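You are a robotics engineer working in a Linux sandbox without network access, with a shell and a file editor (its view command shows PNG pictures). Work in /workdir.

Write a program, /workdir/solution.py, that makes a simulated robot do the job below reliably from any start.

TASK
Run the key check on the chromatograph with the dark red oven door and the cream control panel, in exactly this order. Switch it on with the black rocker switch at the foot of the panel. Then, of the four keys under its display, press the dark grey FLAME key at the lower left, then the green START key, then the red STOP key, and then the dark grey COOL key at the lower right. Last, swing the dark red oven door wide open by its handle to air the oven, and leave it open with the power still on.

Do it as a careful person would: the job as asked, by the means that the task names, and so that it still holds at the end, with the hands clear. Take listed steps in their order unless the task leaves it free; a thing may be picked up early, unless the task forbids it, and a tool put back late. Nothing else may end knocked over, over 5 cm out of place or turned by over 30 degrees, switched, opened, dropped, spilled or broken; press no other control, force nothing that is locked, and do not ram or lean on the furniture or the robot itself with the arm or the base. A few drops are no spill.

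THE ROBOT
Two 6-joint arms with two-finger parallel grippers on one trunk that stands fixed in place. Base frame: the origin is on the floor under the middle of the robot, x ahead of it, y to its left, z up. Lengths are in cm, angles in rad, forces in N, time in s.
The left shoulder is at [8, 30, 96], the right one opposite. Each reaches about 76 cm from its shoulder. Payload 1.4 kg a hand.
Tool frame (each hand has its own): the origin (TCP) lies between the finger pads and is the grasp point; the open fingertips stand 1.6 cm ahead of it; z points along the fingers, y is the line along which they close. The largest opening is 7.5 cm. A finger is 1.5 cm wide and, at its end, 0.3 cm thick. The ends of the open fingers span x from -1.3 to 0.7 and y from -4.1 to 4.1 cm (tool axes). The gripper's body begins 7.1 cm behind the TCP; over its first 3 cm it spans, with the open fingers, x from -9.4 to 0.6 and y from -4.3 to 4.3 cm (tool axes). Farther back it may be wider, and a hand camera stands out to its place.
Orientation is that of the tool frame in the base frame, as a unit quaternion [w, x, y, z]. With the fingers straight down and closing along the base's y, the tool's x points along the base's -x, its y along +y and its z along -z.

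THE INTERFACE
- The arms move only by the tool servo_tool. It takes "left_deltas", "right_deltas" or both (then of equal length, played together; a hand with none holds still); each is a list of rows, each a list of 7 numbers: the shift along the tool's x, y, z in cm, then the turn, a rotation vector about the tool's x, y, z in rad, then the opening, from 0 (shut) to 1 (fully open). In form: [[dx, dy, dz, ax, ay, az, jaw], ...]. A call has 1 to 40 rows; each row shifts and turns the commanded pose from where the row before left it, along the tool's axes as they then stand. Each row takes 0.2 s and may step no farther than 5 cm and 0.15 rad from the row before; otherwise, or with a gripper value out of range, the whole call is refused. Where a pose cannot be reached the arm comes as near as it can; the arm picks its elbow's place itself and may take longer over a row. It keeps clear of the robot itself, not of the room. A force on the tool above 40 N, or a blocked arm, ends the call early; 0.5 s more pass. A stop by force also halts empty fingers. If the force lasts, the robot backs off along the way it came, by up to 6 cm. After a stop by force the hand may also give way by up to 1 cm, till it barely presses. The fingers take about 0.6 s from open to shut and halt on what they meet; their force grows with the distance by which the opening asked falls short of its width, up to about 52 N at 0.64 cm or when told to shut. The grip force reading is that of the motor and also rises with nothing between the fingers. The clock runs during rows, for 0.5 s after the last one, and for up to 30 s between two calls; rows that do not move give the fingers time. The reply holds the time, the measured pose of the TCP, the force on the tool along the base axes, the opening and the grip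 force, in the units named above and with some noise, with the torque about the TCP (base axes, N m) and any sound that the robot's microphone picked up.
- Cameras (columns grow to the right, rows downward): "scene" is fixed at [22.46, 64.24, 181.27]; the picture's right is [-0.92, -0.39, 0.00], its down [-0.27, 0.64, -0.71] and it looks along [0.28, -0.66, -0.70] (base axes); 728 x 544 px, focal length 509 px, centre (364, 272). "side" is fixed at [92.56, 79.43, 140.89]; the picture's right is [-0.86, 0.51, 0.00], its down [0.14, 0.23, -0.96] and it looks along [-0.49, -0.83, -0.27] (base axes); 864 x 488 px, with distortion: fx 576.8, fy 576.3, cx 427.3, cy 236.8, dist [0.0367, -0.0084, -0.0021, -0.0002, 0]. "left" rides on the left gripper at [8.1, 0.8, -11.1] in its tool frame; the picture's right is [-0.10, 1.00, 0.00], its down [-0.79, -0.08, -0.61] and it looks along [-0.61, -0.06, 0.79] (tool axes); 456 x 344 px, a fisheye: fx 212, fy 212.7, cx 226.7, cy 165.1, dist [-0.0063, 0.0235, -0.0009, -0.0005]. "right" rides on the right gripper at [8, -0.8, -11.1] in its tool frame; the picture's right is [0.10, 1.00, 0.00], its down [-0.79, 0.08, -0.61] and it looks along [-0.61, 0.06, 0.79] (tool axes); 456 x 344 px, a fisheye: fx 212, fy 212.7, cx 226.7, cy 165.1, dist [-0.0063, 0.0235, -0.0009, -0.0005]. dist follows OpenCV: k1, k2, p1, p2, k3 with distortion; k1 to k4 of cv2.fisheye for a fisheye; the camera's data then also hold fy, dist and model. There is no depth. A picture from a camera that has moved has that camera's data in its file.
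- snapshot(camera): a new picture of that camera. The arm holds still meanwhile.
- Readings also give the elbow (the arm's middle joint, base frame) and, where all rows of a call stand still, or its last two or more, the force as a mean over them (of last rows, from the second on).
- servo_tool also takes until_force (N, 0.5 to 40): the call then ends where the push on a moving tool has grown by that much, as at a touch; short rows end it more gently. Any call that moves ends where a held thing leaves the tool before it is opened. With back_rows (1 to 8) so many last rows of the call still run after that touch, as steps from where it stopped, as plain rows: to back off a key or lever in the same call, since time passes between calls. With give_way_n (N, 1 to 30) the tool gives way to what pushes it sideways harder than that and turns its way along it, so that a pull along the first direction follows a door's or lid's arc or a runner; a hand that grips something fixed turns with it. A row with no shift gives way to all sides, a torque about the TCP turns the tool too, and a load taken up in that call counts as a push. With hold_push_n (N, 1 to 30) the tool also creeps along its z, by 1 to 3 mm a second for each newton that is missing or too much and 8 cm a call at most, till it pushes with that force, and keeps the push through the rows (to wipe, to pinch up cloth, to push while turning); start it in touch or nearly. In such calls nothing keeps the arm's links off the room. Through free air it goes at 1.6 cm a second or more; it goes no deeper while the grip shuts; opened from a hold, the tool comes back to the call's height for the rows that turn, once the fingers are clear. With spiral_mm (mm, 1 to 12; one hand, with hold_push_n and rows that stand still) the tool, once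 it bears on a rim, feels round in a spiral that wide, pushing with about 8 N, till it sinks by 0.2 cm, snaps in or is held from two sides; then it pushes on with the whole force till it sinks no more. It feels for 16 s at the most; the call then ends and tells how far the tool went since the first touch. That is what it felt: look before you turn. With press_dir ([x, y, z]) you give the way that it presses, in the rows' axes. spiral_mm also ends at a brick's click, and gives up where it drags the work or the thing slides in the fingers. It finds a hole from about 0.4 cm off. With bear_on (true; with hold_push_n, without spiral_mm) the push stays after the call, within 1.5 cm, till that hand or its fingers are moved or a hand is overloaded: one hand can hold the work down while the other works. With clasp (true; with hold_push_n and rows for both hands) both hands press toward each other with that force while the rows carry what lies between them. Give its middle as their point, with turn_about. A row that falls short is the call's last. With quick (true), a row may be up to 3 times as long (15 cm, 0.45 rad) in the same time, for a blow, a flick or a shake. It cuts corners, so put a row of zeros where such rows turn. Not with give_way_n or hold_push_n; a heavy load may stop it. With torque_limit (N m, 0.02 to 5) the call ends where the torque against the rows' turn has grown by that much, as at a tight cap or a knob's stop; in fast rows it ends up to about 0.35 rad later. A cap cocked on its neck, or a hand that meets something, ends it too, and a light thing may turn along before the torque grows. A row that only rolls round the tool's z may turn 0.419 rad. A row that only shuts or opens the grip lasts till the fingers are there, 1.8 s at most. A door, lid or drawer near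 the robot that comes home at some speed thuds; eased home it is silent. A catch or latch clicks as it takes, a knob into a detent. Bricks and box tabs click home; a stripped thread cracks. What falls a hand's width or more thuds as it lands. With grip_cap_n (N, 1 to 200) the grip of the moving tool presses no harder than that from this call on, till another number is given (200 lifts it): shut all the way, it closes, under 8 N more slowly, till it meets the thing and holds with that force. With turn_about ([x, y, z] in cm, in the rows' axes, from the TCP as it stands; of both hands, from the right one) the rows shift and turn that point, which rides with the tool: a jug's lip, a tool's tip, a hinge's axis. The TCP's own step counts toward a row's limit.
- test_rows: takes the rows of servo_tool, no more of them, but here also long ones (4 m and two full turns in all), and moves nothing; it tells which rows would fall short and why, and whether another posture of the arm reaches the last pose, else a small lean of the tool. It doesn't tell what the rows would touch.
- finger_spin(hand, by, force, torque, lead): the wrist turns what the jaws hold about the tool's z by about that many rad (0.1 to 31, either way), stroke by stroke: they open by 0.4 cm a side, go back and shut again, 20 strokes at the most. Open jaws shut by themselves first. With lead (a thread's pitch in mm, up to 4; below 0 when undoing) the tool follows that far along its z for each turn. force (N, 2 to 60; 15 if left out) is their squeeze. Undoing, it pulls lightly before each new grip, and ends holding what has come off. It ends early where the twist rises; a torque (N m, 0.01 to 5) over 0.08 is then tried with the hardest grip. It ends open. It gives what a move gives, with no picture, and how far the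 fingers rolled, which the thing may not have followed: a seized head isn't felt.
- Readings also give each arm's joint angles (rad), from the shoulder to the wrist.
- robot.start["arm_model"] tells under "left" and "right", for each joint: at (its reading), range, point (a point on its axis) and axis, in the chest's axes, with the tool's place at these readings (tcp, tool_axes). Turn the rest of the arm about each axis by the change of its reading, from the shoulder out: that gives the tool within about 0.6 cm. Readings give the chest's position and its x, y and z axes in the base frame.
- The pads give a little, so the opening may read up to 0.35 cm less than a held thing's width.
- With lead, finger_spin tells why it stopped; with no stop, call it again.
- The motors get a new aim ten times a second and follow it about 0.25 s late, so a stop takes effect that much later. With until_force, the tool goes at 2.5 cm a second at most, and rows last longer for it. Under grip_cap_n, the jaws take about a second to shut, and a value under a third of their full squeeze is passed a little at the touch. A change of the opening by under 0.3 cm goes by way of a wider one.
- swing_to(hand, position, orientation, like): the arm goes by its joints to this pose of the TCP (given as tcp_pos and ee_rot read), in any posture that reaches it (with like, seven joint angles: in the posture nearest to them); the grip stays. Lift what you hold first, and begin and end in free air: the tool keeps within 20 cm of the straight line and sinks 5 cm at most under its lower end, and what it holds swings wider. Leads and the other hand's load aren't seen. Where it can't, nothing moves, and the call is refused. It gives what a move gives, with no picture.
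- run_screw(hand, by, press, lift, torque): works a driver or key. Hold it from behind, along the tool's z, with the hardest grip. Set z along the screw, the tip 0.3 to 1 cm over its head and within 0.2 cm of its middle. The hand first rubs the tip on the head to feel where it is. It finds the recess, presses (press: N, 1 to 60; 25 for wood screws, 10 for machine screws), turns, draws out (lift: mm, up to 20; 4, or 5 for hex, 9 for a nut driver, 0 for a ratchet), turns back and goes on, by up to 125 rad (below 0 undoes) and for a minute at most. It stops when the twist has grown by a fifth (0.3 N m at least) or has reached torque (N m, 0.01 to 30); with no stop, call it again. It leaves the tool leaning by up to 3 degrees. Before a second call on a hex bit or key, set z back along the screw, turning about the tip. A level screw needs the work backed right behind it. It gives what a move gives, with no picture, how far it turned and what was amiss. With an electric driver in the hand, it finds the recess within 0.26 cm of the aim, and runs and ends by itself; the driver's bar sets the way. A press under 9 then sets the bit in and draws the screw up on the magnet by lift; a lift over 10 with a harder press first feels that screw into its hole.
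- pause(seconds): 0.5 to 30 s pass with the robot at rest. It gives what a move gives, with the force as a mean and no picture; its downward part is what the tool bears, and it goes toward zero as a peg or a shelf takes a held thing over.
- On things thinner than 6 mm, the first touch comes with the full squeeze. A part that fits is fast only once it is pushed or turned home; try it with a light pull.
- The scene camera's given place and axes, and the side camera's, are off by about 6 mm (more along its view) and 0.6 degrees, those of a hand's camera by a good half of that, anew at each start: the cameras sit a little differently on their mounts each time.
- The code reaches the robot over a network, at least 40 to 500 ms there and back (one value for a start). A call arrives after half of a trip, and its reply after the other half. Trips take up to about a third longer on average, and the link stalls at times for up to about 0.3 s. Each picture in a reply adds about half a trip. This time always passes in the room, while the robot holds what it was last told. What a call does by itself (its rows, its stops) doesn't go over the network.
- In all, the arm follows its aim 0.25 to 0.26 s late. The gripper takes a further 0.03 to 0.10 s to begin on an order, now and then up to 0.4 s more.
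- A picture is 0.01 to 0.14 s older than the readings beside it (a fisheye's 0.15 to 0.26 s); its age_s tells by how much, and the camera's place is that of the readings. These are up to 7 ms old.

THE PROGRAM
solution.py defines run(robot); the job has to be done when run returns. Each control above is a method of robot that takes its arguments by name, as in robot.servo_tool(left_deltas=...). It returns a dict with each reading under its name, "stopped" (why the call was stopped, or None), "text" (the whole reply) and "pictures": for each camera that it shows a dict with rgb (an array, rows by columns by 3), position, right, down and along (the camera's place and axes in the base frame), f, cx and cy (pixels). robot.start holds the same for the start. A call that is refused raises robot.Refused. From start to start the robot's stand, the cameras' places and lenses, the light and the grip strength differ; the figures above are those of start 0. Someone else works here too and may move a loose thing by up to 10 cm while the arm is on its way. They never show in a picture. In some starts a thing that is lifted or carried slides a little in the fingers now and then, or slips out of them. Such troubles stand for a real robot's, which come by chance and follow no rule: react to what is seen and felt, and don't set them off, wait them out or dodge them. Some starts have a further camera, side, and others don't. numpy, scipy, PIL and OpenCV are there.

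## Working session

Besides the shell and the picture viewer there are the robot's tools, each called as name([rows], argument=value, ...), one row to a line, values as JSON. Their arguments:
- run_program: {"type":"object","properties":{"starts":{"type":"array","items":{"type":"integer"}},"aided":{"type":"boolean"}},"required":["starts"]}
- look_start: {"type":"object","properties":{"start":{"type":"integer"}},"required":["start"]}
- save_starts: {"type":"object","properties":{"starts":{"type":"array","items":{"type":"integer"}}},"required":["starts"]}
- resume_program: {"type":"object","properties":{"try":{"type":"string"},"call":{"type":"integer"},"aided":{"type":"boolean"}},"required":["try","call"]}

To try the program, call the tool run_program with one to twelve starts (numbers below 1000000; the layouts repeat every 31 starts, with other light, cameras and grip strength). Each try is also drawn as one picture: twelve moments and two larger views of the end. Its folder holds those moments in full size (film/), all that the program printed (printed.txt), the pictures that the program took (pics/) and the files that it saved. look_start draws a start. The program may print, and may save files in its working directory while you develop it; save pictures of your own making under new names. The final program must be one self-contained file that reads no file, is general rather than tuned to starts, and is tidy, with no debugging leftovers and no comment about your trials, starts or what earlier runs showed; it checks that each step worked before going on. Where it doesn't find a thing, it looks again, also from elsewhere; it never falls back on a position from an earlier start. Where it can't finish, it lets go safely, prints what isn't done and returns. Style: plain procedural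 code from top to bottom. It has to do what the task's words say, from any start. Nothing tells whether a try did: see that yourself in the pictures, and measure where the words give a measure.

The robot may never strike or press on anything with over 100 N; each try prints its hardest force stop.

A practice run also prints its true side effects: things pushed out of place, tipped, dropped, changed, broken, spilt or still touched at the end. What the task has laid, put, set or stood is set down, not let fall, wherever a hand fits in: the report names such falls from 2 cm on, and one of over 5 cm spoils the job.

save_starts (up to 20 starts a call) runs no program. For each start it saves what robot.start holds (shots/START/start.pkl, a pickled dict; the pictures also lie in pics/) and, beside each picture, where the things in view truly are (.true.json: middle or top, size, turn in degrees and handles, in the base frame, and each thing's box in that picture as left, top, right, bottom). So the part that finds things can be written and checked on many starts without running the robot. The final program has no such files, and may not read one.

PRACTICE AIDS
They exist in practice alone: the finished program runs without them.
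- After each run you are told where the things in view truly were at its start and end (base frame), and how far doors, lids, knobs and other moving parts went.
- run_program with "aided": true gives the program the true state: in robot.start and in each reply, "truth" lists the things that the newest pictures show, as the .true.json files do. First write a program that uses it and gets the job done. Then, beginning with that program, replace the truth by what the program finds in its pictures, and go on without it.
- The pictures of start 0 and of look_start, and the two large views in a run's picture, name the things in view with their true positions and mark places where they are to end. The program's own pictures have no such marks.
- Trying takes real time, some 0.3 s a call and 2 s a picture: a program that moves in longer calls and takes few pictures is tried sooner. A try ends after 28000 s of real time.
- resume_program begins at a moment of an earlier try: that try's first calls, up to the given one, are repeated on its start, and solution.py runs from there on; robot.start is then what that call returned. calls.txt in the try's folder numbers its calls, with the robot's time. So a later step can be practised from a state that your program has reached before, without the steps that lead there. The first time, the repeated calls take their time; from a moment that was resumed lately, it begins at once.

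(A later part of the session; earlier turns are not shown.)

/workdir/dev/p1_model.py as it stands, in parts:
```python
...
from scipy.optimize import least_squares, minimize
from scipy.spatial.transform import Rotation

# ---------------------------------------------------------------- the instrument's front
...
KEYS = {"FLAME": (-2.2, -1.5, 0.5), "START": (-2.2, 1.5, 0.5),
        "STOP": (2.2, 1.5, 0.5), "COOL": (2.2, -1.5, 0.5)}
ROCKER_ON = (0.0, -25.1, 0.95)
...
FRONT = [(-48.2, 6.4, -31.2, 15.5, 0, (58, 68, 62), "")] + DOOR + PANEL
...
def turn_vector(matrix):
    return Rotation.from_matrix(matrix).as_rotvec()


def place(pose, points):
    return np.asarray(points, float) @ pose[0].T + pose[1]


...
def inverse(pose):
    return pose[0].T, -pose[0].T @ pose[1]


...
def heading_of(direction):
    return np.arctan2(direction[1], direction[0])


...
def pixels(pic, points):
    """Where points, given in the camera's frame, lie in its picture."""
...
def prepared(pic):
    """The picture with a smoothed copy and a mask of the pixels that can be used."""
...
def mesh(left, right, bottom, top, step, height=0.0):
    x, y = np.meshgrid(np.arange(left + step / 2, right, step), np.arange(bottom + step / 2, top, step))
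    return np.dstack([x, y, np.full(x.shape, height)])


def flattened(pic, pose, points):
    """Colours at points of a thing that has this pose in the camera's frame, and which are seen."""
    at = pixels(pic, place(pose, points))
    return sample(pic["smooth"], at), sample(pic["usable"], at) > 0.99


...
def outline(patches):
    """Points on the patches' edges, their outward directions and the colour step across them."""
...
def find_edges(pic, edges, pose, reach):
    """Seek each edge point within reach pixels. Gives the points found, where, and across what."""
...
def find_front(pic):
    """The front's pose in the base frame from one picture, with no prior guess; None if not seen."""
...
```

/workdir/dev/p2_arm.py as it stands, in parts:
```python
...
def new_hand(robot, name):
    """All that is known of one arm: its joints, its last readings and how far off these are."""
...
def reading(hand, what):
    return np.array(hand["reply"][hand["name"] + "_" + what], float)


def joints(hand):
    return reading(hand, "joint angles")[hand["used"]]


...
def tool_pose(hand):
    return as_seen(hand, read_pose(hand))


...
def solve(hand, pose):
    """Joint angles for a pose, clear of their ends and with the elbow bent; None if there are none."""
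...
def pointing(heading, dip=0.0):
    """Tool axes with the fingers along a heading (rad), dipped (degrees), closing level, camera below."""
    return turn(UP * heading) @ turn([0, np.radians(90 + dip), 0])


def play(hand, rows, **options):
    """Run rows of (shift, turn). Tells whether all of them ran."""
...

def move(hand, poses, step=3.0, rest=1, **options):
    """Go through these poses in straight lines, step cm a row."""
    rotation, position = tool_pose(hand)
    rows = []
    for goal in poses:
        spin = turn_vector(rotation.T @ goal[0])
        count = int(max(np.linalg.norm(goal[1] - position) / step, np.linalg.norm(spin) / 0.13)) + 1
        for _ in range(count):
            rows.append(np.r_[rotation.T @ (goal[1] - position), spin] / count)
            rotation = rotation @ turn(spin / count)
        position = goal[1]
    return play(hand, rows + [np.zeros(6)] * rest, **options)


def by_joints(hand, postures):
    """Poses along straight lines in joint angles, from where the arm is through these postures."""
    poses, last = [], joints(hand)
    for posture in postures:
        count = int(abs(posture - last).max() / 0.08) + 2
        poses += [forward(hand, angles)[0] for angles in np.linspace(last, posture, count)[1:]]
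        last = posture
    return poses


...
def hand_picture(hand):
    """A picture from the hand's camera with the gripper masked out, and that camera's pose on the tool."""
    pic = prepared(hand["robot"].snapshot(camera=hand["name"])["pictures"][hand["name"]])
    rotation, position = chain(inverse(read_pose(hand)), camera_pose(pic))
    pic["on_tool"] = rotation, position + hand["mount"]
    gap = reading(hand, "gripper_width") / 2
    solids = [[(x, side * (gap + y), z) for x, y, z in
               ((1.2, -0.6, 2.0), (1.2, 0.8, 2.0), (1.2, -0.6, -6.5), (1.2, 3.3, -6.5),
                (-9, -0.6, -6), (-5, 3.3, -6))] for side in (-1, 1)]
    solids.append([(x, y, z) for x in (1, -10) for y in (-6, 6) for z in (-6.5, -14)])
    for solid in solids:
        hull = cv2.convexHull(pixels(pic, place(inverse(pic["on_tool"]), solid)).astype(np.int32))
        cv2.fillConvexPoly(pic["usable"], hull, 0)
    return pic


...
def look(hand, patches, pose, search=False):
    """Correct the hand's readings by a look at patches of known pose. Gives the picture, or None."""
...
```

View /tmp/a.png

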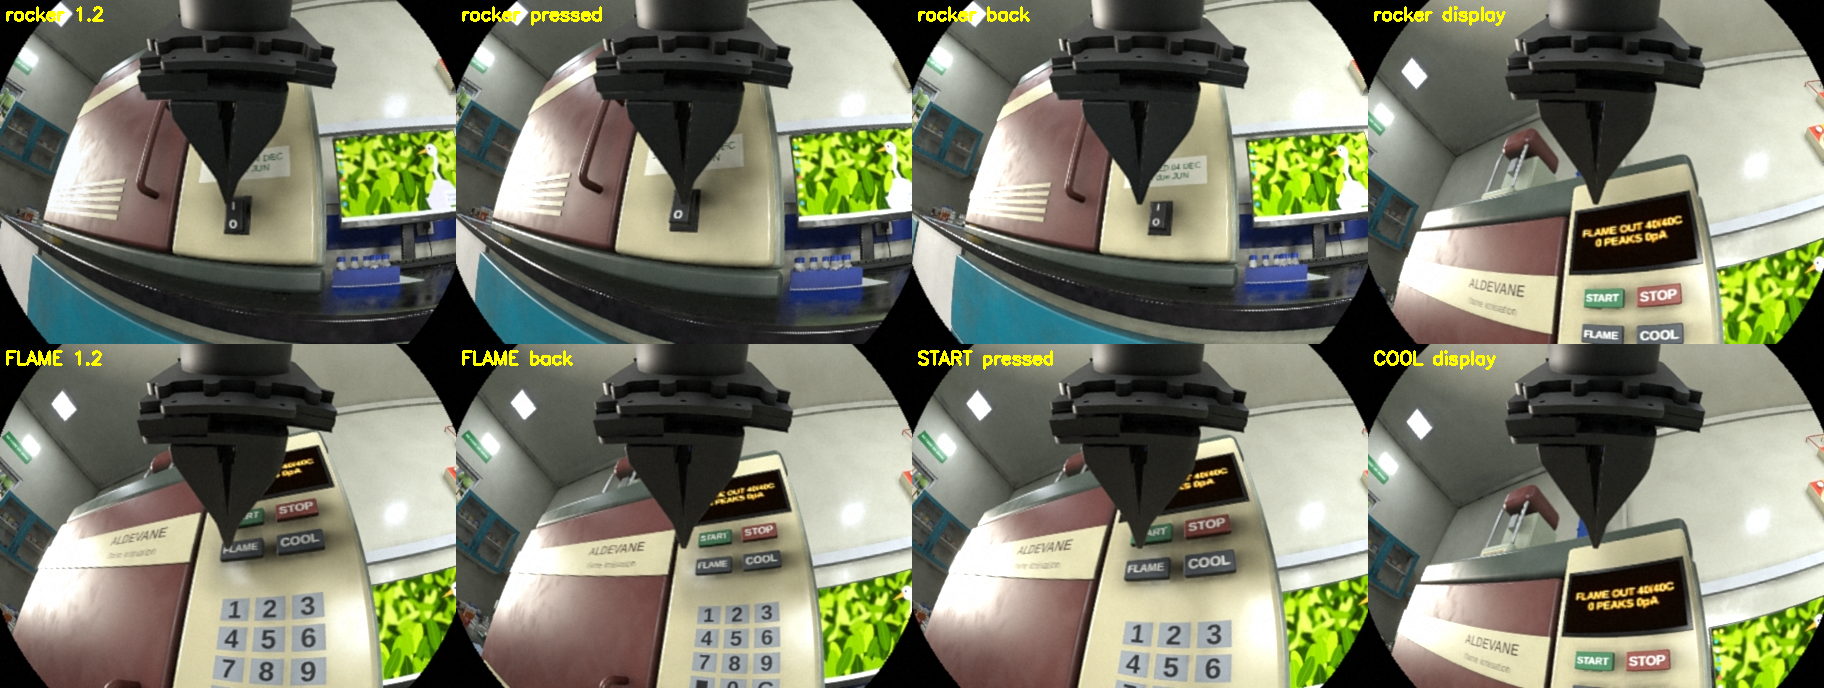

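```bash
cd /workdir/dev; cat > t9.py <<'E'
import pickle,glob,sys
exec(open('p1_model.py').read())
np.set_printoptions(precision=2,suppress=True,linewidth=170)
def drawfit(p,patches=FRONT,k=2):
    pic=prepared(p);e=outline(patches);pts,at,ac,seen=find_edges(pic,e,p['pose'],3)
    im=cv2.resize(p['rgb'][...,::-1],None,fx=k,fy=k,interpolation=cv2.INTER_CUBIC)
    pr=pixels(pic,place(p['pose'],pts));r=((pr-at)*ac).sum(1)
    for q in (pixels(pic,place(p['pose'],e[0]))+.5)*k:
        if abs(q).max()<4000: cv2.circle(im,(int(q[0]),int(q[1])),1,(255,0,0),-1)
    for q,d in zip((pr+.5)*k,r): cv2.circle(im,(int(q[0]),int(q[1])),2,(0,255,0) if abs(d)<1 else (0,0,255),-1)
    return im[::-1,::-1]
if __name__=='__main__':
  ims=[]
  for f in sorted(glob.glob('../runs/007_start8/v*.pkl')):
    p=pickle.load(open(f,'rb'))
    if 'display' in p['tag'] or ' 5' in p['tag'] or '2.7' in p['tag']: print(p['tag'],p['on_tool'][1],p['reply']['time_s'],p['age_s'])
    if p['tag'] in('rocker 5','rocker 1.2'): ims.append(drawfit(p))
  cv2.imwrite('/tmp/a.png',np.hstack(ims))
E
python3 t9.py; sed -n 12,26p ../runs/007_start8/calls.txt
```

```text
rocker 5 [  8.06  -0.78 -11.15] 11.4 0.16
rocker 2.7 [  8.07  -0.77 -11.14] 14.3 0.165
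rocker display [  8.89  -0.48 -10.81] 28.4 0.184
FLAME 2.7 [  8.03  -0.77 -11.15] 35.4 0.186
FLAME display [  8.67  -0.62 -11.02] 45.1 0.183
START 5 [  8.27  -0.85 -11.17] 48.6 0.16
START 2.7 [  8.21  -0.76 -11.12] 52.6 0.176
START display [  7.95  -0.8  -11.08] 63.1 0.162
STOP 5 [  8.53  -0.91 -11.21] 66.5 0.186
STOP 2.7 [  8.01  -0.77 -11.12] 70.0 0.164
STOP display [  7.25  -0.78 -11.25] 79.1 0.171
COOL 5 [  7.74  -0.75 -11.09] 81.7 0.18
COOL 2.7 [  8.06  -0.81 -11.15] 85.0 0.191
COOL display [  7.99  -0.72 -11.05] 95.2 0.167
12 24.4 s snapshot
13 28.4 s servo_tool
14 28.7 s snapshot
15 30.0 s snapshot
16 31.9 s servo_tool
17 32.1 s snapshot
18 35.4 s servo_tool
19 35.6 s snapshot
20 39.2 s servo_tool
21 39.5 s snapshot
22 40.8 s servo_tool
23 41.1 s snapshot
24 42.9 s servo_tool
25 43.1 s snapshot
26 45.1 s servo_tool
```

View /tmp/a.png

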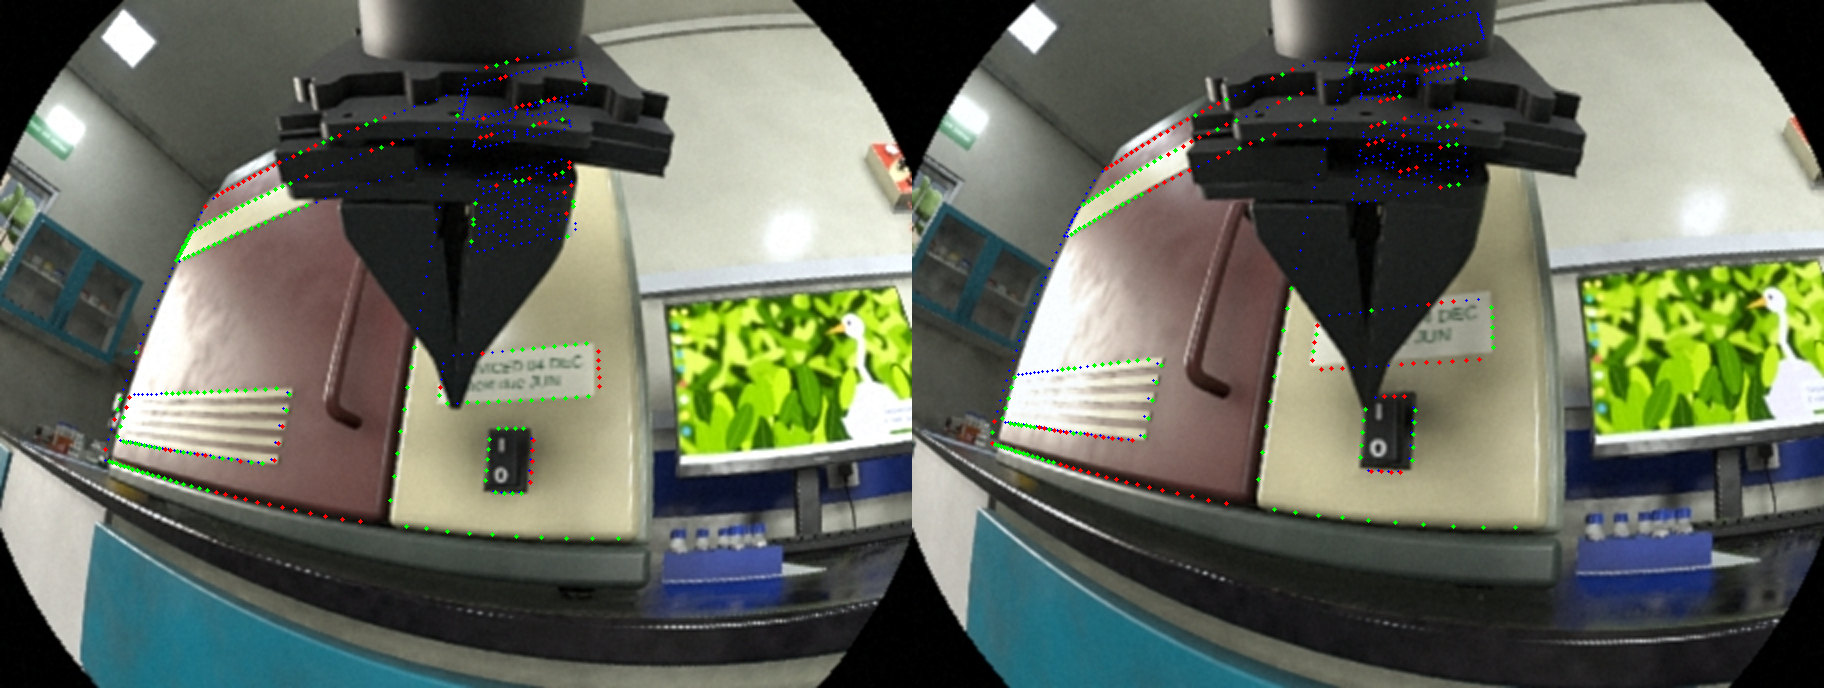

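```bash
cd /workdir/dev; cat > e5.py <<'E'
import pickle
np.set_printoptions(precision=2,suppress=True,linewidth=170)
TIP=np.array([0.05,0,1.6])
def run(robot):
    front=find_front(prepared(robot.start['pictures']['scene']));H=new_hand(robot,'right');N=[0]
    hd=heading_of(-front[0][:,2]);n=front[0][:,2]
    def at(pt,off,R): return R,place(front,pt)+n*off-R@TIP
    def watch(tag,k=7):
        out=[];t0=H['reply']['time_s']
        for i in range(k):
            out.append((round(H['reply']['time_s']-t0,1),float(reading(H,'tcp_pos')[2]),float((reading(H,'contact_force')@n).round(0))))
            H['reply']=robot.pause(seconds=0.5)
        print(tag,joints(H),' '.join('%.1f:%.2f(%d)'%o for o in out))
    R=pointing(hd+np.radians(22),10)
    q=solve(H,at((0,-14,0),12,R));q0=joints(H);qa=q0.copy();qa[1]=-0.1;qa[2]=1.8;qa[0]=0.3
    H['jaw']=0
    move(H,by_joints(H,[qa,q]),step=4);watch('view',4);look(H,FRONT,front,True)
    for sl,dip in((22,0),(30,-15)):
      R=pointing(hd+np.radians(sl),dip)
      for step in (3,1):
        move(H,[at((0,6,0),5,R)],step=step);watch(f'up {step} {dip}')
        move(H,[at(KEYS['FLAME'],4,R)],step=step);watch(f'down {step} {dip}')
E
cat p1_model.py p2_arm.py e5.py > ../solution.py
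```

```text
(no output)
```

run_program(starts=[8])

```text
start 8: the program ran to its end; ended at 102 s after 70 calls; force stops 0; side effects: none; picture: runs/008_start8/film.png
truly, at the start (base frame, cm): flame chromatograph power switch middle [66.8, -21.6, 94.2], turned to -0.0 degrees (shut 0.0, open 20.0); flame chromatograph flame key middle [68.4, -20.2, 118.7], slid to -0.0 (shut 0.0, open 0.2); flame chromatograph start key middle [68.4, -20.2, 121.7], slid to -0.0 (shut 0.0, open 0.2); flame chromatograph stop key middle [65.3, -23.3, 121.7], slid to -0.0 (shut 0.0, open 0.2); flame chromatograph cool key middle [65.3, -23.3, 118.7], slid to -0.0 (shut 0.0, open 0.2); flame chromatograph oven door middle [87.6, -3.8, 110.6], turned to 0.0 degrees (shut 0.0, open 105.0); autosampler vial middle [67.0, -41.4, 89.7], turned -135.0 degrees; autosampler vial middle [66.8, -44.5, 89.7], turned -135.0 degrees; vial rack middle [70.0, -43.1, 88.5], turned -138.0 degrees; autosampler vial middle [71.6, -43.2, 89.7], turned -135.0 degrees; autosampler vial middle [71.4, -46.3, 89.7], turned -135.0 degrees; bench paper middle [71.9, -47.6, 87.5], its own corners [[69.7, -36.1, 87.5], [60.8, -44.2, 87.6], [74.1, -59.0, 87.5], [83.1, -51.0, 87.5]], 100% lying open; spares upper drawer middle [79.8, -31.9, 73.4], slid to 0.0 (shut 0.0, open 36.0)
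truly, at the end (base frame, cm): flame chromatograph power switch middle [66.8, -21.6, 94.2], turned to -0.0 degrees (shut 0.0, open 20.0); flame chromatograph flame key middle [68.4, -20.2, 118.7], slid to -0.0 (shut 0.0, open 0.2); flame chromatograph start key middle [68.4, -20.2, 121.7], slid to -0.0 (shut 0.0, open 0.2); flame chromatograph stop key middle [65.3, -23.3, 121.7], slid to -0.0 (shut 0.0, open 0.2); flame chromatograph cool key middle [65.3, -23.3, 118.7], slid to -0.0 (shut 0.0, open 0.2); flame chromatograph oven door middle [87.6, -3.8, 110.6], turned to 0.0 degrees (shut 0.0, open 105.0); autosampler vial middle [67.0, -41.4, 89.7], turned -135.0 degrees; autosampler vial middle [95.4, -22.0, 141.1], turned -135.0 degrees; autosampler vial middle [71.6, -43.2, 89.7], turned -135.0 degrees; autosampler vial middle [97.0, -20.4, 141.1], turned -135.0 degrees; vial rack middle [70.0, -43.1, 88.5], turned -138.0 degrees; autosampler vial middle [71.4, -46.3, 89.7], turned -135.0 degrees
truly, parts that move: flame chromatograph power switch turns from 0 (shut) to 20 (open) degrees: -0 at the start, -0 to -0 on the way, -0 at the end; flame chromatograph flame key slides from 0 (shut) to 2 (open) mm: -0 at the start, -0 to -0 on the way, -0 at the end; flame chromatograph start key slides from 0 (shut) to 2 (open) mm: -0 at the start, -0 to -0 on the way, -0 at the end; flame chromatograph stop key slides from 0 (shut) to 2 (open) mm: -0 at the start, -0 to -0 on the way, -0 at the end; flame chromatograph cool key slides from 0 (shut) to 2 (open) mm: -0 at the start, -0 to -0 on the way, -0 at the end; flame chromatograph oven door turns from 0 (shut) to 105 (open) degrees: 0 at the start, 0 to 0 on the way, 0 at the end; spares upper drawer slides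 from 0 (shut) to 360 (open) mm: 0 at the start, 0 to 0 on the way, 0 at the end
view [ 0.56  0.38  1.65 -0.15  2.51  0.24] 0.0:105.52(1) 1.3:105.53(-1) 2.5:105.54(0) 3.8:105.54(0)
up 3 0 [ 0.43  0.81  0.37  0.49  2.39 -0.01] 0.0:123.00(-2) 1.2:123.38(-2) 2.5:123.09(-1) 3.7:123.02(-2) 5.0:123.02(-2) 6.2:123.02(-2) 7.5:123.02(-2)
down 3 0 [ 0.42  0.52  1.11 -0.03  2.38 -0.02] 0.0:118.59(5) 1.3:117.84(4) 2.5:118.23(5) 3.8:118.24(4) 5.1:118.25(4) 6.5:118.26(4) 7.7:118.27(4)
up 1 0 [ 0.41  0.68  0.54  0.42  2.37 -0.02] 0.0:124.72(-1) 1.3:124.58(2) 2.5:124.59(0) 3.7:124.58(-1) 5.0:124.57(0) 6.2:124.56(0) 7.5:124.55(0)
down 1 0 [ 0.41  0.55  1.11  0.01  2.37 -0.02] 0.0:115.83(-1) 1.2:115.83(-1) 2.5:115.82(-2) 3.7:115.82(-1) 5.0:115.82(-1) 6.3:115.82(-2) 7.5:115.82(-2)
up 3 -15 [ 0.38  0.4   1.29 -0.37  2.18 -0.2 ] 0.0:123.83(-1) 1.3:123.83(-1) 2.6:123.83(-1) 3.8:123.82(-3) 5.0:123.82(-1) 6.3:123.82(-1) 7.5:123.82(-2)
down 3 -15 [ 0.38  0.42  1.54 -0.65  2.17 -0.2 ] 0.0:117.72(0) 1.3:117.71(0) 2.5:117.69(1) 3.7:117.68(0) 5.0:117.66(0) 6.2:117.65(-1) 7.5:117.63(0)
up 1 -15 [ 0.38  0.42  1.31 -0.37  2.17 -0.2 ] 0.0:122.28(0) 1.2:122.30(1) 2.4:122.32(1) 3.7:122.34(1) 5.0:122.36(1) 6.2:122.37(1) 7.5:122.39(0)
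down 1 -15 [ 0.39  0.42  1.53 -0.64  2.17 -0.21] 0.0:118.06(0) 1.2:118.04(0) 2.5:118.03(0) 3.7:118.01(0) 5.0:118.00(0) 6.2:117.99(0) 7.4:117.97(0)
```

```bash
cd /workdir/dev; python3 - <<'E'
s=open('p2_arm.py').read()
a=s.index('def move(');b=s.index('def by_joints')
s=s[:a]+'''def rows_through(poses, step):
    """Rows along straight lines through poses, starting and ending gently, at most step cm each."""
    places = np.array([position for _, position in poses])
    turns = Rotation.from_matrix([rotation for rotation, _ in poses])
    lengths = np.maximum(np.linalg.norm(np.diff(places, axis=0), axis=1) / step,
                         (turns[:-1].inv() * turns[1:]).magnitude() / 0.13)
    way = np.r_[0, np.cumsum(lengths + 1e-6)]
    speeds = np.ones(int(way[-1]) + 4)
    speeds[[0, -1]], speeds[[1, -2]] = 0.25, 0.7
    stops = np.minimum(np.r_[0, np.cumsum(speeds)] / speeds.sum(), 1) * way[-1]
    places = np.array([np.interp(stops, way, axis) for axis in places.T]).T
    turns = Slerp(way, turns)(stops)
    return np.c_[turns[:-1].inv().apply(np.diff(places, axis=0)), (turns[:-1].inv() * turns[1:]).as_rotvec()]


def move(hand, poses, step=3.0, **options):
    return play(hand, rows_through([tool_pose(hand), *poses], step), **options)


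def settle(hand):
    """Wait till the arm has stopped swaying."""
    for _ in range(5):
        before = reading(hand, "tcp_pos")
        hand["reply"] = hand["robot"].pause(seconds=0.5)
        if np.linalg.norm(reading(hand, "tcp_pos") - before) < 0.08:
            return


'''+s[b:]
s=s.replace('''    pic = prepared(hand["robot"].snapshot(camera=hand["name"])''','''    settle(hand)
    pic = prepared(hand["robot"].snapshot(camera=hand["name"])''')
open('p2_arm.py','w').write(s)
s=open('p1_model.py').read()
s=s.replace('import Rotation\n','import Rotation, Slerp\n')
open('p1_model.py','w').write(s)
E
cat > dbg.py <<'E'
import pickle
np.set_printoptions(precision=2,suppress=True,linewidth=200)
N=[0]
def tr(r): return ' '.join('%s=%.2g'%(t['name'].split()[2][:4],t['now']) for t in r.get('truth',[]) if 'flame chrom' in t['name'] and abs(t['now'])>0.005)
def extra(r): return [l[:60] for l in r['text'].split('\n') if not l.startswith(('left_','right_','chest','time','right joints','left joints','stopped'))]
def dump(pic,tag,H):
    pickle.dump(dict({k:v for k,v in pic.items() if k not in('smooth','usable')},usable=pic['usable']>0,tag=tag,reply=H['reply'],hand=H['name']),open('v%03d.pkl'%N[0],'wb'));N[0]+=1
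E
cat > e4.py <<'E'
TIP=np.array([0.05,0,1.6])
def run(robot):
    front=find_front(prepared(robot.start['pictures']['scene']));H=new_hand(robot,'right')
    hd=heading_of(-front[0][:,2]);n=front[0][:,2]
    def at(pt,off,R): return R,place(front,pt)+n*off-R@TIP
    def lk(tag,pt=None,search=False):
        r=H['reply']
        pic=look(H,FRONT,front,search);tp=place(inverse(front),place(tool_pose(H),TIP))
        print(tag,'q',pic and np.array(pic['quality']),'tip',tp-(pt or 0),'off',H['offset'],np.degrees(turn_vector(H['tilt'])),'F',(np.array(r['right_contact_force'])@front[0]).round(0),'el %.2f'%joints(H)[2],(r['stopped'] or '')[:17],tr(r),extra(r))
        if pic: dump(pic,tag,H)
    R=pointing(hd+np.radians(22),10)
    q=solve(H,at((0,-14,0),12,R));q0=joints(H);qa=q0.copy();qa[1]=-0.1;qa[2]=1.8;qa[0]=0.3
    move(H,by_joints(H,[qa,q]),step=4);lk('view',search=True)
    move(H,[at((0,-22,0),6,R)]);lk('tips')
    H['jaw']=0
    for name,pt,dip in [('rocker',ROCKER_ON,15)]+[(k,v,-10) for k,v in KEYS.items()]:
        R=pointing(hd+np.radians(25),dip)
        for off in (4,2.2,1.0):
            move(H,[at(pt,off,R)],step=3 if off==4 else 1);lk(f'{name} {off}',pt)
        d=tool_pose(H)[0].T@-n
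        L=place(inverse(front),place(tool_pose(H),TIP))[2]-pt[2]+1.3
        play(H,[np.r_[d*L/10,0,0,0]]*10,until_force=16);lk(name+' pressed',pt)
        play(H,[np.r_[-d*1.0,0,0,0]]*4)
        move(H,[at((0,6,0),7,pointing(hd+np.radians(25),-10))]);lk(name+' display')
        robot.pause(seconds=4);lk(name+' display2')
E
cat p1_model.py p2_arm.py dbg.py e4.py > ../solution.py
```

```text
(no output)
```

run_program(starts=[8], aided=true)

```text
start 8: the program ran to its end; ended at 163 s after 105 calls; force stops 0; side effects: none; picture: runs/009_start8/film.png
truly, at the start (base frame, cm): flame chromatograph power switch middle [66.8, -21.6, 94.2], turned to -0.0 degrees (shut 0.0, open 20.0); flame chromatograph flame key middle [68.4, -20.2, 118.7], slid to -0.0 (shut 0.0, open 0.2); flame chromatograph start key middle [68.4, -20.2, 121.7], slid to -0.0 (shut 0.0, open 0.2); flame chromatograph stop key middle [65.3, -23.3, 121.7], slid to -0.0 (shut 0.0, open 0.2); flame chromatograph cool key middle [65.3, -23.3, 118.7], slid to -0.0 (shut 0.0, open 0.2); flame chromatograph oven door middle [87.6, -3.8, 110.6], turned to 0.0 degrees (shut 0.0, open 105.0); autosampler vial middle [67.0, -41.4, 89.7], turned -135.0 degrees; autosampler vial middle [66.8, -44.5, 89.7], turned -135.0 degrees; vial rack middle [70.0, -43.1, 88.5], turned -138.0 degrees; autosampler vial middle [71.6, -43.2, 89.7], turned -135.0 degrees; autosampler vial middle [71.4, -46.3, 89.7], turned -135.0 degrees; bench paper middle [71.9, -47.6, 87.5], its own corners [[69.7, -36.1, 87.5], [60.8, -44.2, 87.6], [74.1, -59.0, 87.5], [83.1, -51.0, 87.5]], 100% lying open; spares upper drawer middle [79.8, -31.9, 73.4], slid to 0.0 (shut 0.0, open 36.0)
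truly, at the end (base frame, cm): flame chromatograph power switch middle [66.8, -21.6, 94.4], turned to 20.0 degrees (shut 0.0, open 20.0); flame chromatograph flame key middle [68.4, -20.2, 118.7], slid to -0.0 (shut 0.0, open 0.2); flame chromatograph start key middle [68.4, -20.2, 121.7], slid to -0.0 (shut 0.0, open 0.2); flame chromatograph stop key middle [65.3, -23.3, 121.7], slid to -0.0 (shut 0.0, open 0.2); flame chromatograph cool key middle [65.3, -23.3, 118.7], slid to -0.0 (shut 0.0, open 0.2); flame chromatograph oven door middle [87.6, -3.8, 110.6], turned to 0.0 degrees (shut 0.0, open 105.0); autosampler vial middle [95.4, -22.0, 141.1], turned -135.0 degrees; autosampler vial middle [97.0, -20.4, 141.1], turned -135.0 degrees; autosampler vial middle [67.0, -41.4, 89.7], turned -135.0 degrees
truly, parts that move: flame chromatograph power switch turns from 0 (shut) to 20 (open) degrees: -0 at the start, -0 to 20 on the way, 20 at the end; flame chromatograph flame key slides from 0 (shut) to 2 (open) mm: -0 at the start, -0 to 0.4 on the way, -0 at the end; flame chromatograph start key slides from 0 (shut) to 2 (open) mm: -0 at the start, -0 to 0.6 on the way, -0 at the end; flame chromatograph stop key slides from 0 (shut) to 2 (open) mm: -0 at the start, -0 to 1 on the way, -0 at the end; flame chromatograph cool key slides from 0 (shut) to 2 (open) mm: -0 at the start, -0 to 1.2 on the way, -0 at the end; flame chromatograph oven door turns from 0 (shut) to 105 (open) degrees: 0 at the start, 0 to 0 on the way, 0 at the end; spares upper drawer slides from 0 (shut) to 360 (open) mm: 0 at the start, 0 to 0 on the way, 0 at the end; spares lower drawer slides from 0 (shut) to 360 (open) mm: 0 at the start, 0 to 0 on the way, 0 at the end
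4  powe=20 []
START 4 q [  0.81 205.  ] tip [0.9 1.7 5. ] off [-2.04  0.06  1.29] [ 2.85 -3.97 -1.01] F [2. 1. 1.] el 1.24  powe=20 []
START 2.2 q [  0.79 202.  ] tip [ 0.08 -0.43  2.16] off [-1.97  0.09  1.24] [ 1.86 -4.76 -0.81] F [ 4. -1.  3.] el 1.18  powe=20 []
START 1.0 q [  0.76 171.  ] tip [-0.09 -0.07  0.97] off [-2.    0.09  1.22] [ 1.82 -4.5  -0.52] F [ 5. -2.  3.] el 1.09  powe=20 []
START pressed q [  0.72 152.  ] tip [-0.44 -0.21 -0.16] off [-1.94  0.13  1.24] [ 1.57 -4.66 -0.46] F [ 0. -0.  1.] el 1.02 stopped in row 10 powe=20 star=0.05 ['heard: click']
START display q [  0.76 192.  ] tip [-0.34  5.66  6.42] off [-1.78 -0.14  1.32] [ 2.86 -3.74 -1.32] F [ 4. -5.  0.] el 1.13  powe=20 []
START display2 q [  0.77 194.  ] tip [-0.33  5.76  6.48] off [-1.78 -0.14  1.29] [ 2.82 -3.76 -1.27] F [ 1. -2. -0.] el 1.13  powe=20 []
STOP 4 q [  0.85 224.  ] tip [0.34 0.72 4.79] off [-2.04  0.1   1.29] [ 2.37 -4.14 -0.92] F [-4.  1. -1.] el 1.47  powe=20 []
STOP 2.2 q [  0.82 195.  ] tip [0.63 0.76 2.44] off [-2.09  0.05  1.29] [ 2.13 -4.24 -0.67] F [ 4. -2.  3.] el 1.42  powe=20 []
STOP 1.0 q [  0.75 179.  ] tip [-0.01 -0.03  0.97] off [-2.04  0.03  1.31] [ 2.02 -4.06 -0.37] F [ 6. -3.  4.] el 1.36  powe=20 []
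STOP pressed q [  0.73 163.  ] tip [-0.4  -0.28 -0.1 ] off [-1.96  0.09  1.31] [ 1.73 -4.33 -0.5 ] F [-2.  1.  0.] el 1.32 stopped in row 10 powe=20 stop=0.1 ['heard: click']
STOP display q [  0.78 180.  ] tip [0.39 6.54 6.81] off [-1.92 -0.19  1.29] [ 2.84 -4.06 -1.28] F [ 6. -4.  2.] el 1.17  powe=20 []
STOP display2 q [  0.77 179.  ] tip [0.37 6.57 6.84] off [-1.92 -0.19  1.28] [ 2.86 -4.06 -1.25] F [ 5. -4.  1.] el 1.17  powe=20 []
COOL 4 q [  0.75 213.  ] tip [-0.15 -0.55  4.51] off [-1.91  0.11  1.24] [ 2.09 -4.64 -0.84] F [-5.  1. -2.] el 1.57  powe=20 []
COOL 2.2 q [  0.75 189.  ] tip [0.47 0.8  2.34] off [-2.01 -0.    1.34] [ 2.02 -4.22 -0.35] F [ 4. -2.  3.] el 1.52  powe=20 []
COOL 1.0 q [  0.71 174.  ] tip [0.05 0.04 0.82] off [-1.78 -0.02  1.5 ] [ 1.97 -3.5   0.23] F [ 5. -2.  3.] el 1.49  powe=20 []
COOL pressed q [  0.63 150.  ] tip [-0.2   0.08 -0.4 ] off [-1.73  0.06  1.51] [ 1.74 -3.66  0.06] F [-1.  1.  1.] el 1.45 stopped in row 10 powe=20 cool=0.12 ['heard: click']
COOL display q [  0.74 173.  ] tip [0.32 6.33 6.92] off [-1.92 -0.24  1.28] [ 2.89 -3.97 -1.28] F [ 6. -3.  1.] el 1.18  powe=20 []
COOL display2 q [  0.79 184.  ] tip [0.28 6.37 6.95] off [-1.91 -0.23  1.29] [ 2.93 -3.95 -1.29] F [ 5. -3.  2.] el 1.18  powe=20 []
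```

```bash
cd /workdir; d=$(ls -d runs/* | tail -1); grep -v display2 $d/printed.txt | cut -c1-200; cat > dev/disp.py <<'E'
import pickle,glob,cv2,numpy as np,sys
sys.path.insert(0,'/workdir/dev')
from p1_model import *
ims=[]
for d in sys.argv[1:]:
  for f in sorted(glob.glob(d+'/v*.pkl')):
    p=pickle.load(open(f,'rb'))
    if 'display' in p['tag']:
        c,_=flattened(dict(p,smooth=p['rgb'],usable=p['usable'].astype(np.float32)),p['pose'],mesh(-6.5,6.5,2,11.5,0.035))
        ims.append(cv2.putText(c[::-1,:,::-1].copy(),p['tag']+' %d'%p['reply']['time_s'],(5,20),0,0.6,(0,255,255),2))
while len(ims)%5: ims.append(ims[0]*0)
cv2.imwrite('/tmp/a.png',np.vstack([np.hstack(ims[k:k+5]) for k in range(0,len(ims),5)]))
E
python3 dev/disp.py $d
```

```text
view q [  0.9 370. ] tip [  0.84 -12.94  12.86] off [-1.07  0.21  0.98] [ 2.72 -4.31 -0.73] F [ 9. -2.  1.] el 1.64   []
tips q [  0.79 216.  ] tip [  0.03 -21.54   6.43] off [-0.86  0.41  1.15] [ 2.1  -4.96 -0.65] F [-5.  0. -1.] el 1.68   []
rocker 4 q [  0.62 105.  ] tip [0.11 0.05 3.72] off [-0.38  0.45  1.17] [ 1.18 -5.74 -0.79] F [5. 1. 3.] el 1.65   []
rocker 2.2 q None tip [-0.09 -0.11  2.24] off [-0.38  0.45  1.17] [ 1.18 -5.74 -0.79] F [ 6. -0.  3.] el 1.60   []
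rocker 1.0 q None tip [-0.02 -0.14  1.07] off [-0.38  0.45  1.17] [ 1.18 -5.74 -0.79] F [5. 1. 2.] el 1.57   []
rocker pressed q [ 0.56 70.  ] tip [-0.5   0.27 -0.93] off [-0.13  0.63  1.31] [ 1.17 -5.51 -0.55] F [6. 2. 8.] el 1.50  powe=20 ['heard: click']
rocker display q [  0.76 175.  ] tip [-0.38  6.71  6.12] off [-1.83 -0.15  1.27] [ 2.76 -4.06 -1.23] F [ 7. -4.  2.] el 1.06  powe=20 []
FLAME 4 q [  0.78 223.  ] tip [0.83 0.56 4.87] off [-1.97  0.06  1.22] [ 2.28 -4.63 -0.85] F [-4.  2. -1.] el 1.38  powe=20 []
FLAME 2.2 q [  0.72 191.  ] tip [-0.06 -0.51  2.09] off [-1.86  0.04  1.36] [ 2.31 -4.27 -0.8 ] F [ 4. -3.  3.] el 1.28  powe=20 []
FLAME 1.0 q [  0.71 165.  ] tip [-0.07 -0.06  1.04] off [-1.95  0.08  1.27] [ 2.04 -4.37 -0.52] F [ 5. -2.  3.] el 1.23  powe=20 []
FLAME pressed q [  0.67 147.  ] tip [-0.39 -0.17 -0.16] off [-1.89  0.12  1.28] [ 2.01 -4.31 -0.57] F [ 1. -0.  1.] el 1.17 stopped in row 10 powe=20 flam=0.03 ['heard: click']
FLAME display q [  0.76 192.  ] tip [-0.6   5.65  6.55] off [-1.79 -0.14  1.31] [ 2.97 -3.71 -1.32] F [ 1. -3. -0.] el 1.14  powe=20 []
START 4 q [  0.81 205.  ] tip [0.9 1.7 5. ] off [-2.04  0.06  1.29] [ 2.85 -3.97 -1.01] F [2. 1. 1.] el 1.24  powe=20 []
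START 2.2 q [  0.79 202.  ] tip [ 0.08 -0.43  2.16] off [-1.97  0.09  1.24] [ 1.86 -4.76 -0.81] F [ 4. -1.  3.] el 1.18  powe=20 []
START 1.0 q [  0.76 171.  ] tip [-0.09 -0.07  0.97] off [-2.    0.09  1.22] [ 1.82 -4.5  -0.52] F [ 5. -2.  3.] el 1.09  powe=20 []
START pressed q [  0.72 152.  ] tip [-0.44 -0.21 -0.16] off [-1.94  0.13  1.24] [ 1.57 -4.66 -0.46] F [ 0. -0.  1.] el 1.02 stopped in row 10 powe=20 star=0.05 ['heard: click']
START display q [  0.76 192.  ] tip [-0.34  5.66  6.42] off [-1.78 -0.14  1.32] [ 2.86 -3.74 -1.32] F [ 4. -5.  0.] el 1.13  powe=20 []
STOP 4 q [  0.85 224.  ] tip [0.34 0.72 4.79] off [-2.04  0.1   1.29] [ 2.37 -4.14 -0.92] F [-4.  1. -1.] el 1.47  powe=20 []
STOP 2.2 q [  0.82 195.  ] tip [0.63 0.76 2.44] off [-2.09  0.05  1.29] [ 2.13 -4.24 -0.67] F [ 4. -2.  3.] el 1.42  powe=20 []
STOP 1.0 q [  0.75 179.  ] tip [-0.01 -0.03  0.97] off [-2.04  0.03  1.31] [ 2.02 -4.06 -0.37] F [ 6. -3.  4.] el 1.36  powe=20 []
STOP pressed q [  0.73 163.  ] tip [-0.4  -0.28 -0.1 ] off [-1.96  0.09  1.31] [ 1.73 -4.33 -0.5 ] F [-2.  1.  0.] el 1.32 stopped in row 10 powe=20 stop=0.1 ['heard: click']
STOP display q [  0.78 180.  ] tip [0.39 6.54 6.81] off [-1.92 -0.19  1.29] [ 2.84 -4.06 -1.28] F [ 6. -4.  2.] el 1.17  powe=20 []
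COOL 4 q [  0.75 213.  ] tip [-0.15 -0.55  4.51] off [-1.91  0.11  1.24] [ 2.09 -4.64 -0.84] F [-5.  1. -2.] el 1.57  powe=20 []
COOL 2.2 q [  0.75 189.  ] tip [0.47 0.8  2.34] off [-2.01 -0.    1.34] [ 2.02 -4.22 -0.35] F [ 4. -2.  3.] el 1.52  powe=20 []
COOL 1.0 q [  0.71 174.  ] tip [0.05 0.04 0.82] off [-1.78 -0.02  1.5 ] [ 1.97 -3.5   0.23] F [ 5. -2.  3.] el 1.49  powe=20 []
COOL pressed q [  0.63 150.  ] tip [-0.2   0.08 -0.4 ] off [-1.73  0.06  1.51] [ 1.74 -3.66  0.06] F [-1.  1.  1.] el 1.45 stopped in row 10 powe=20 cool=0.12 ['heard: click']
COOL display q [  0.74 173.  ] tip [0.32 6.33 6.92] off [-1.92 -0.24  1.28] [ 2.89 -3.97 -1.28] F [ 6. -3.  1.] el 1.18  powe=20 []
```

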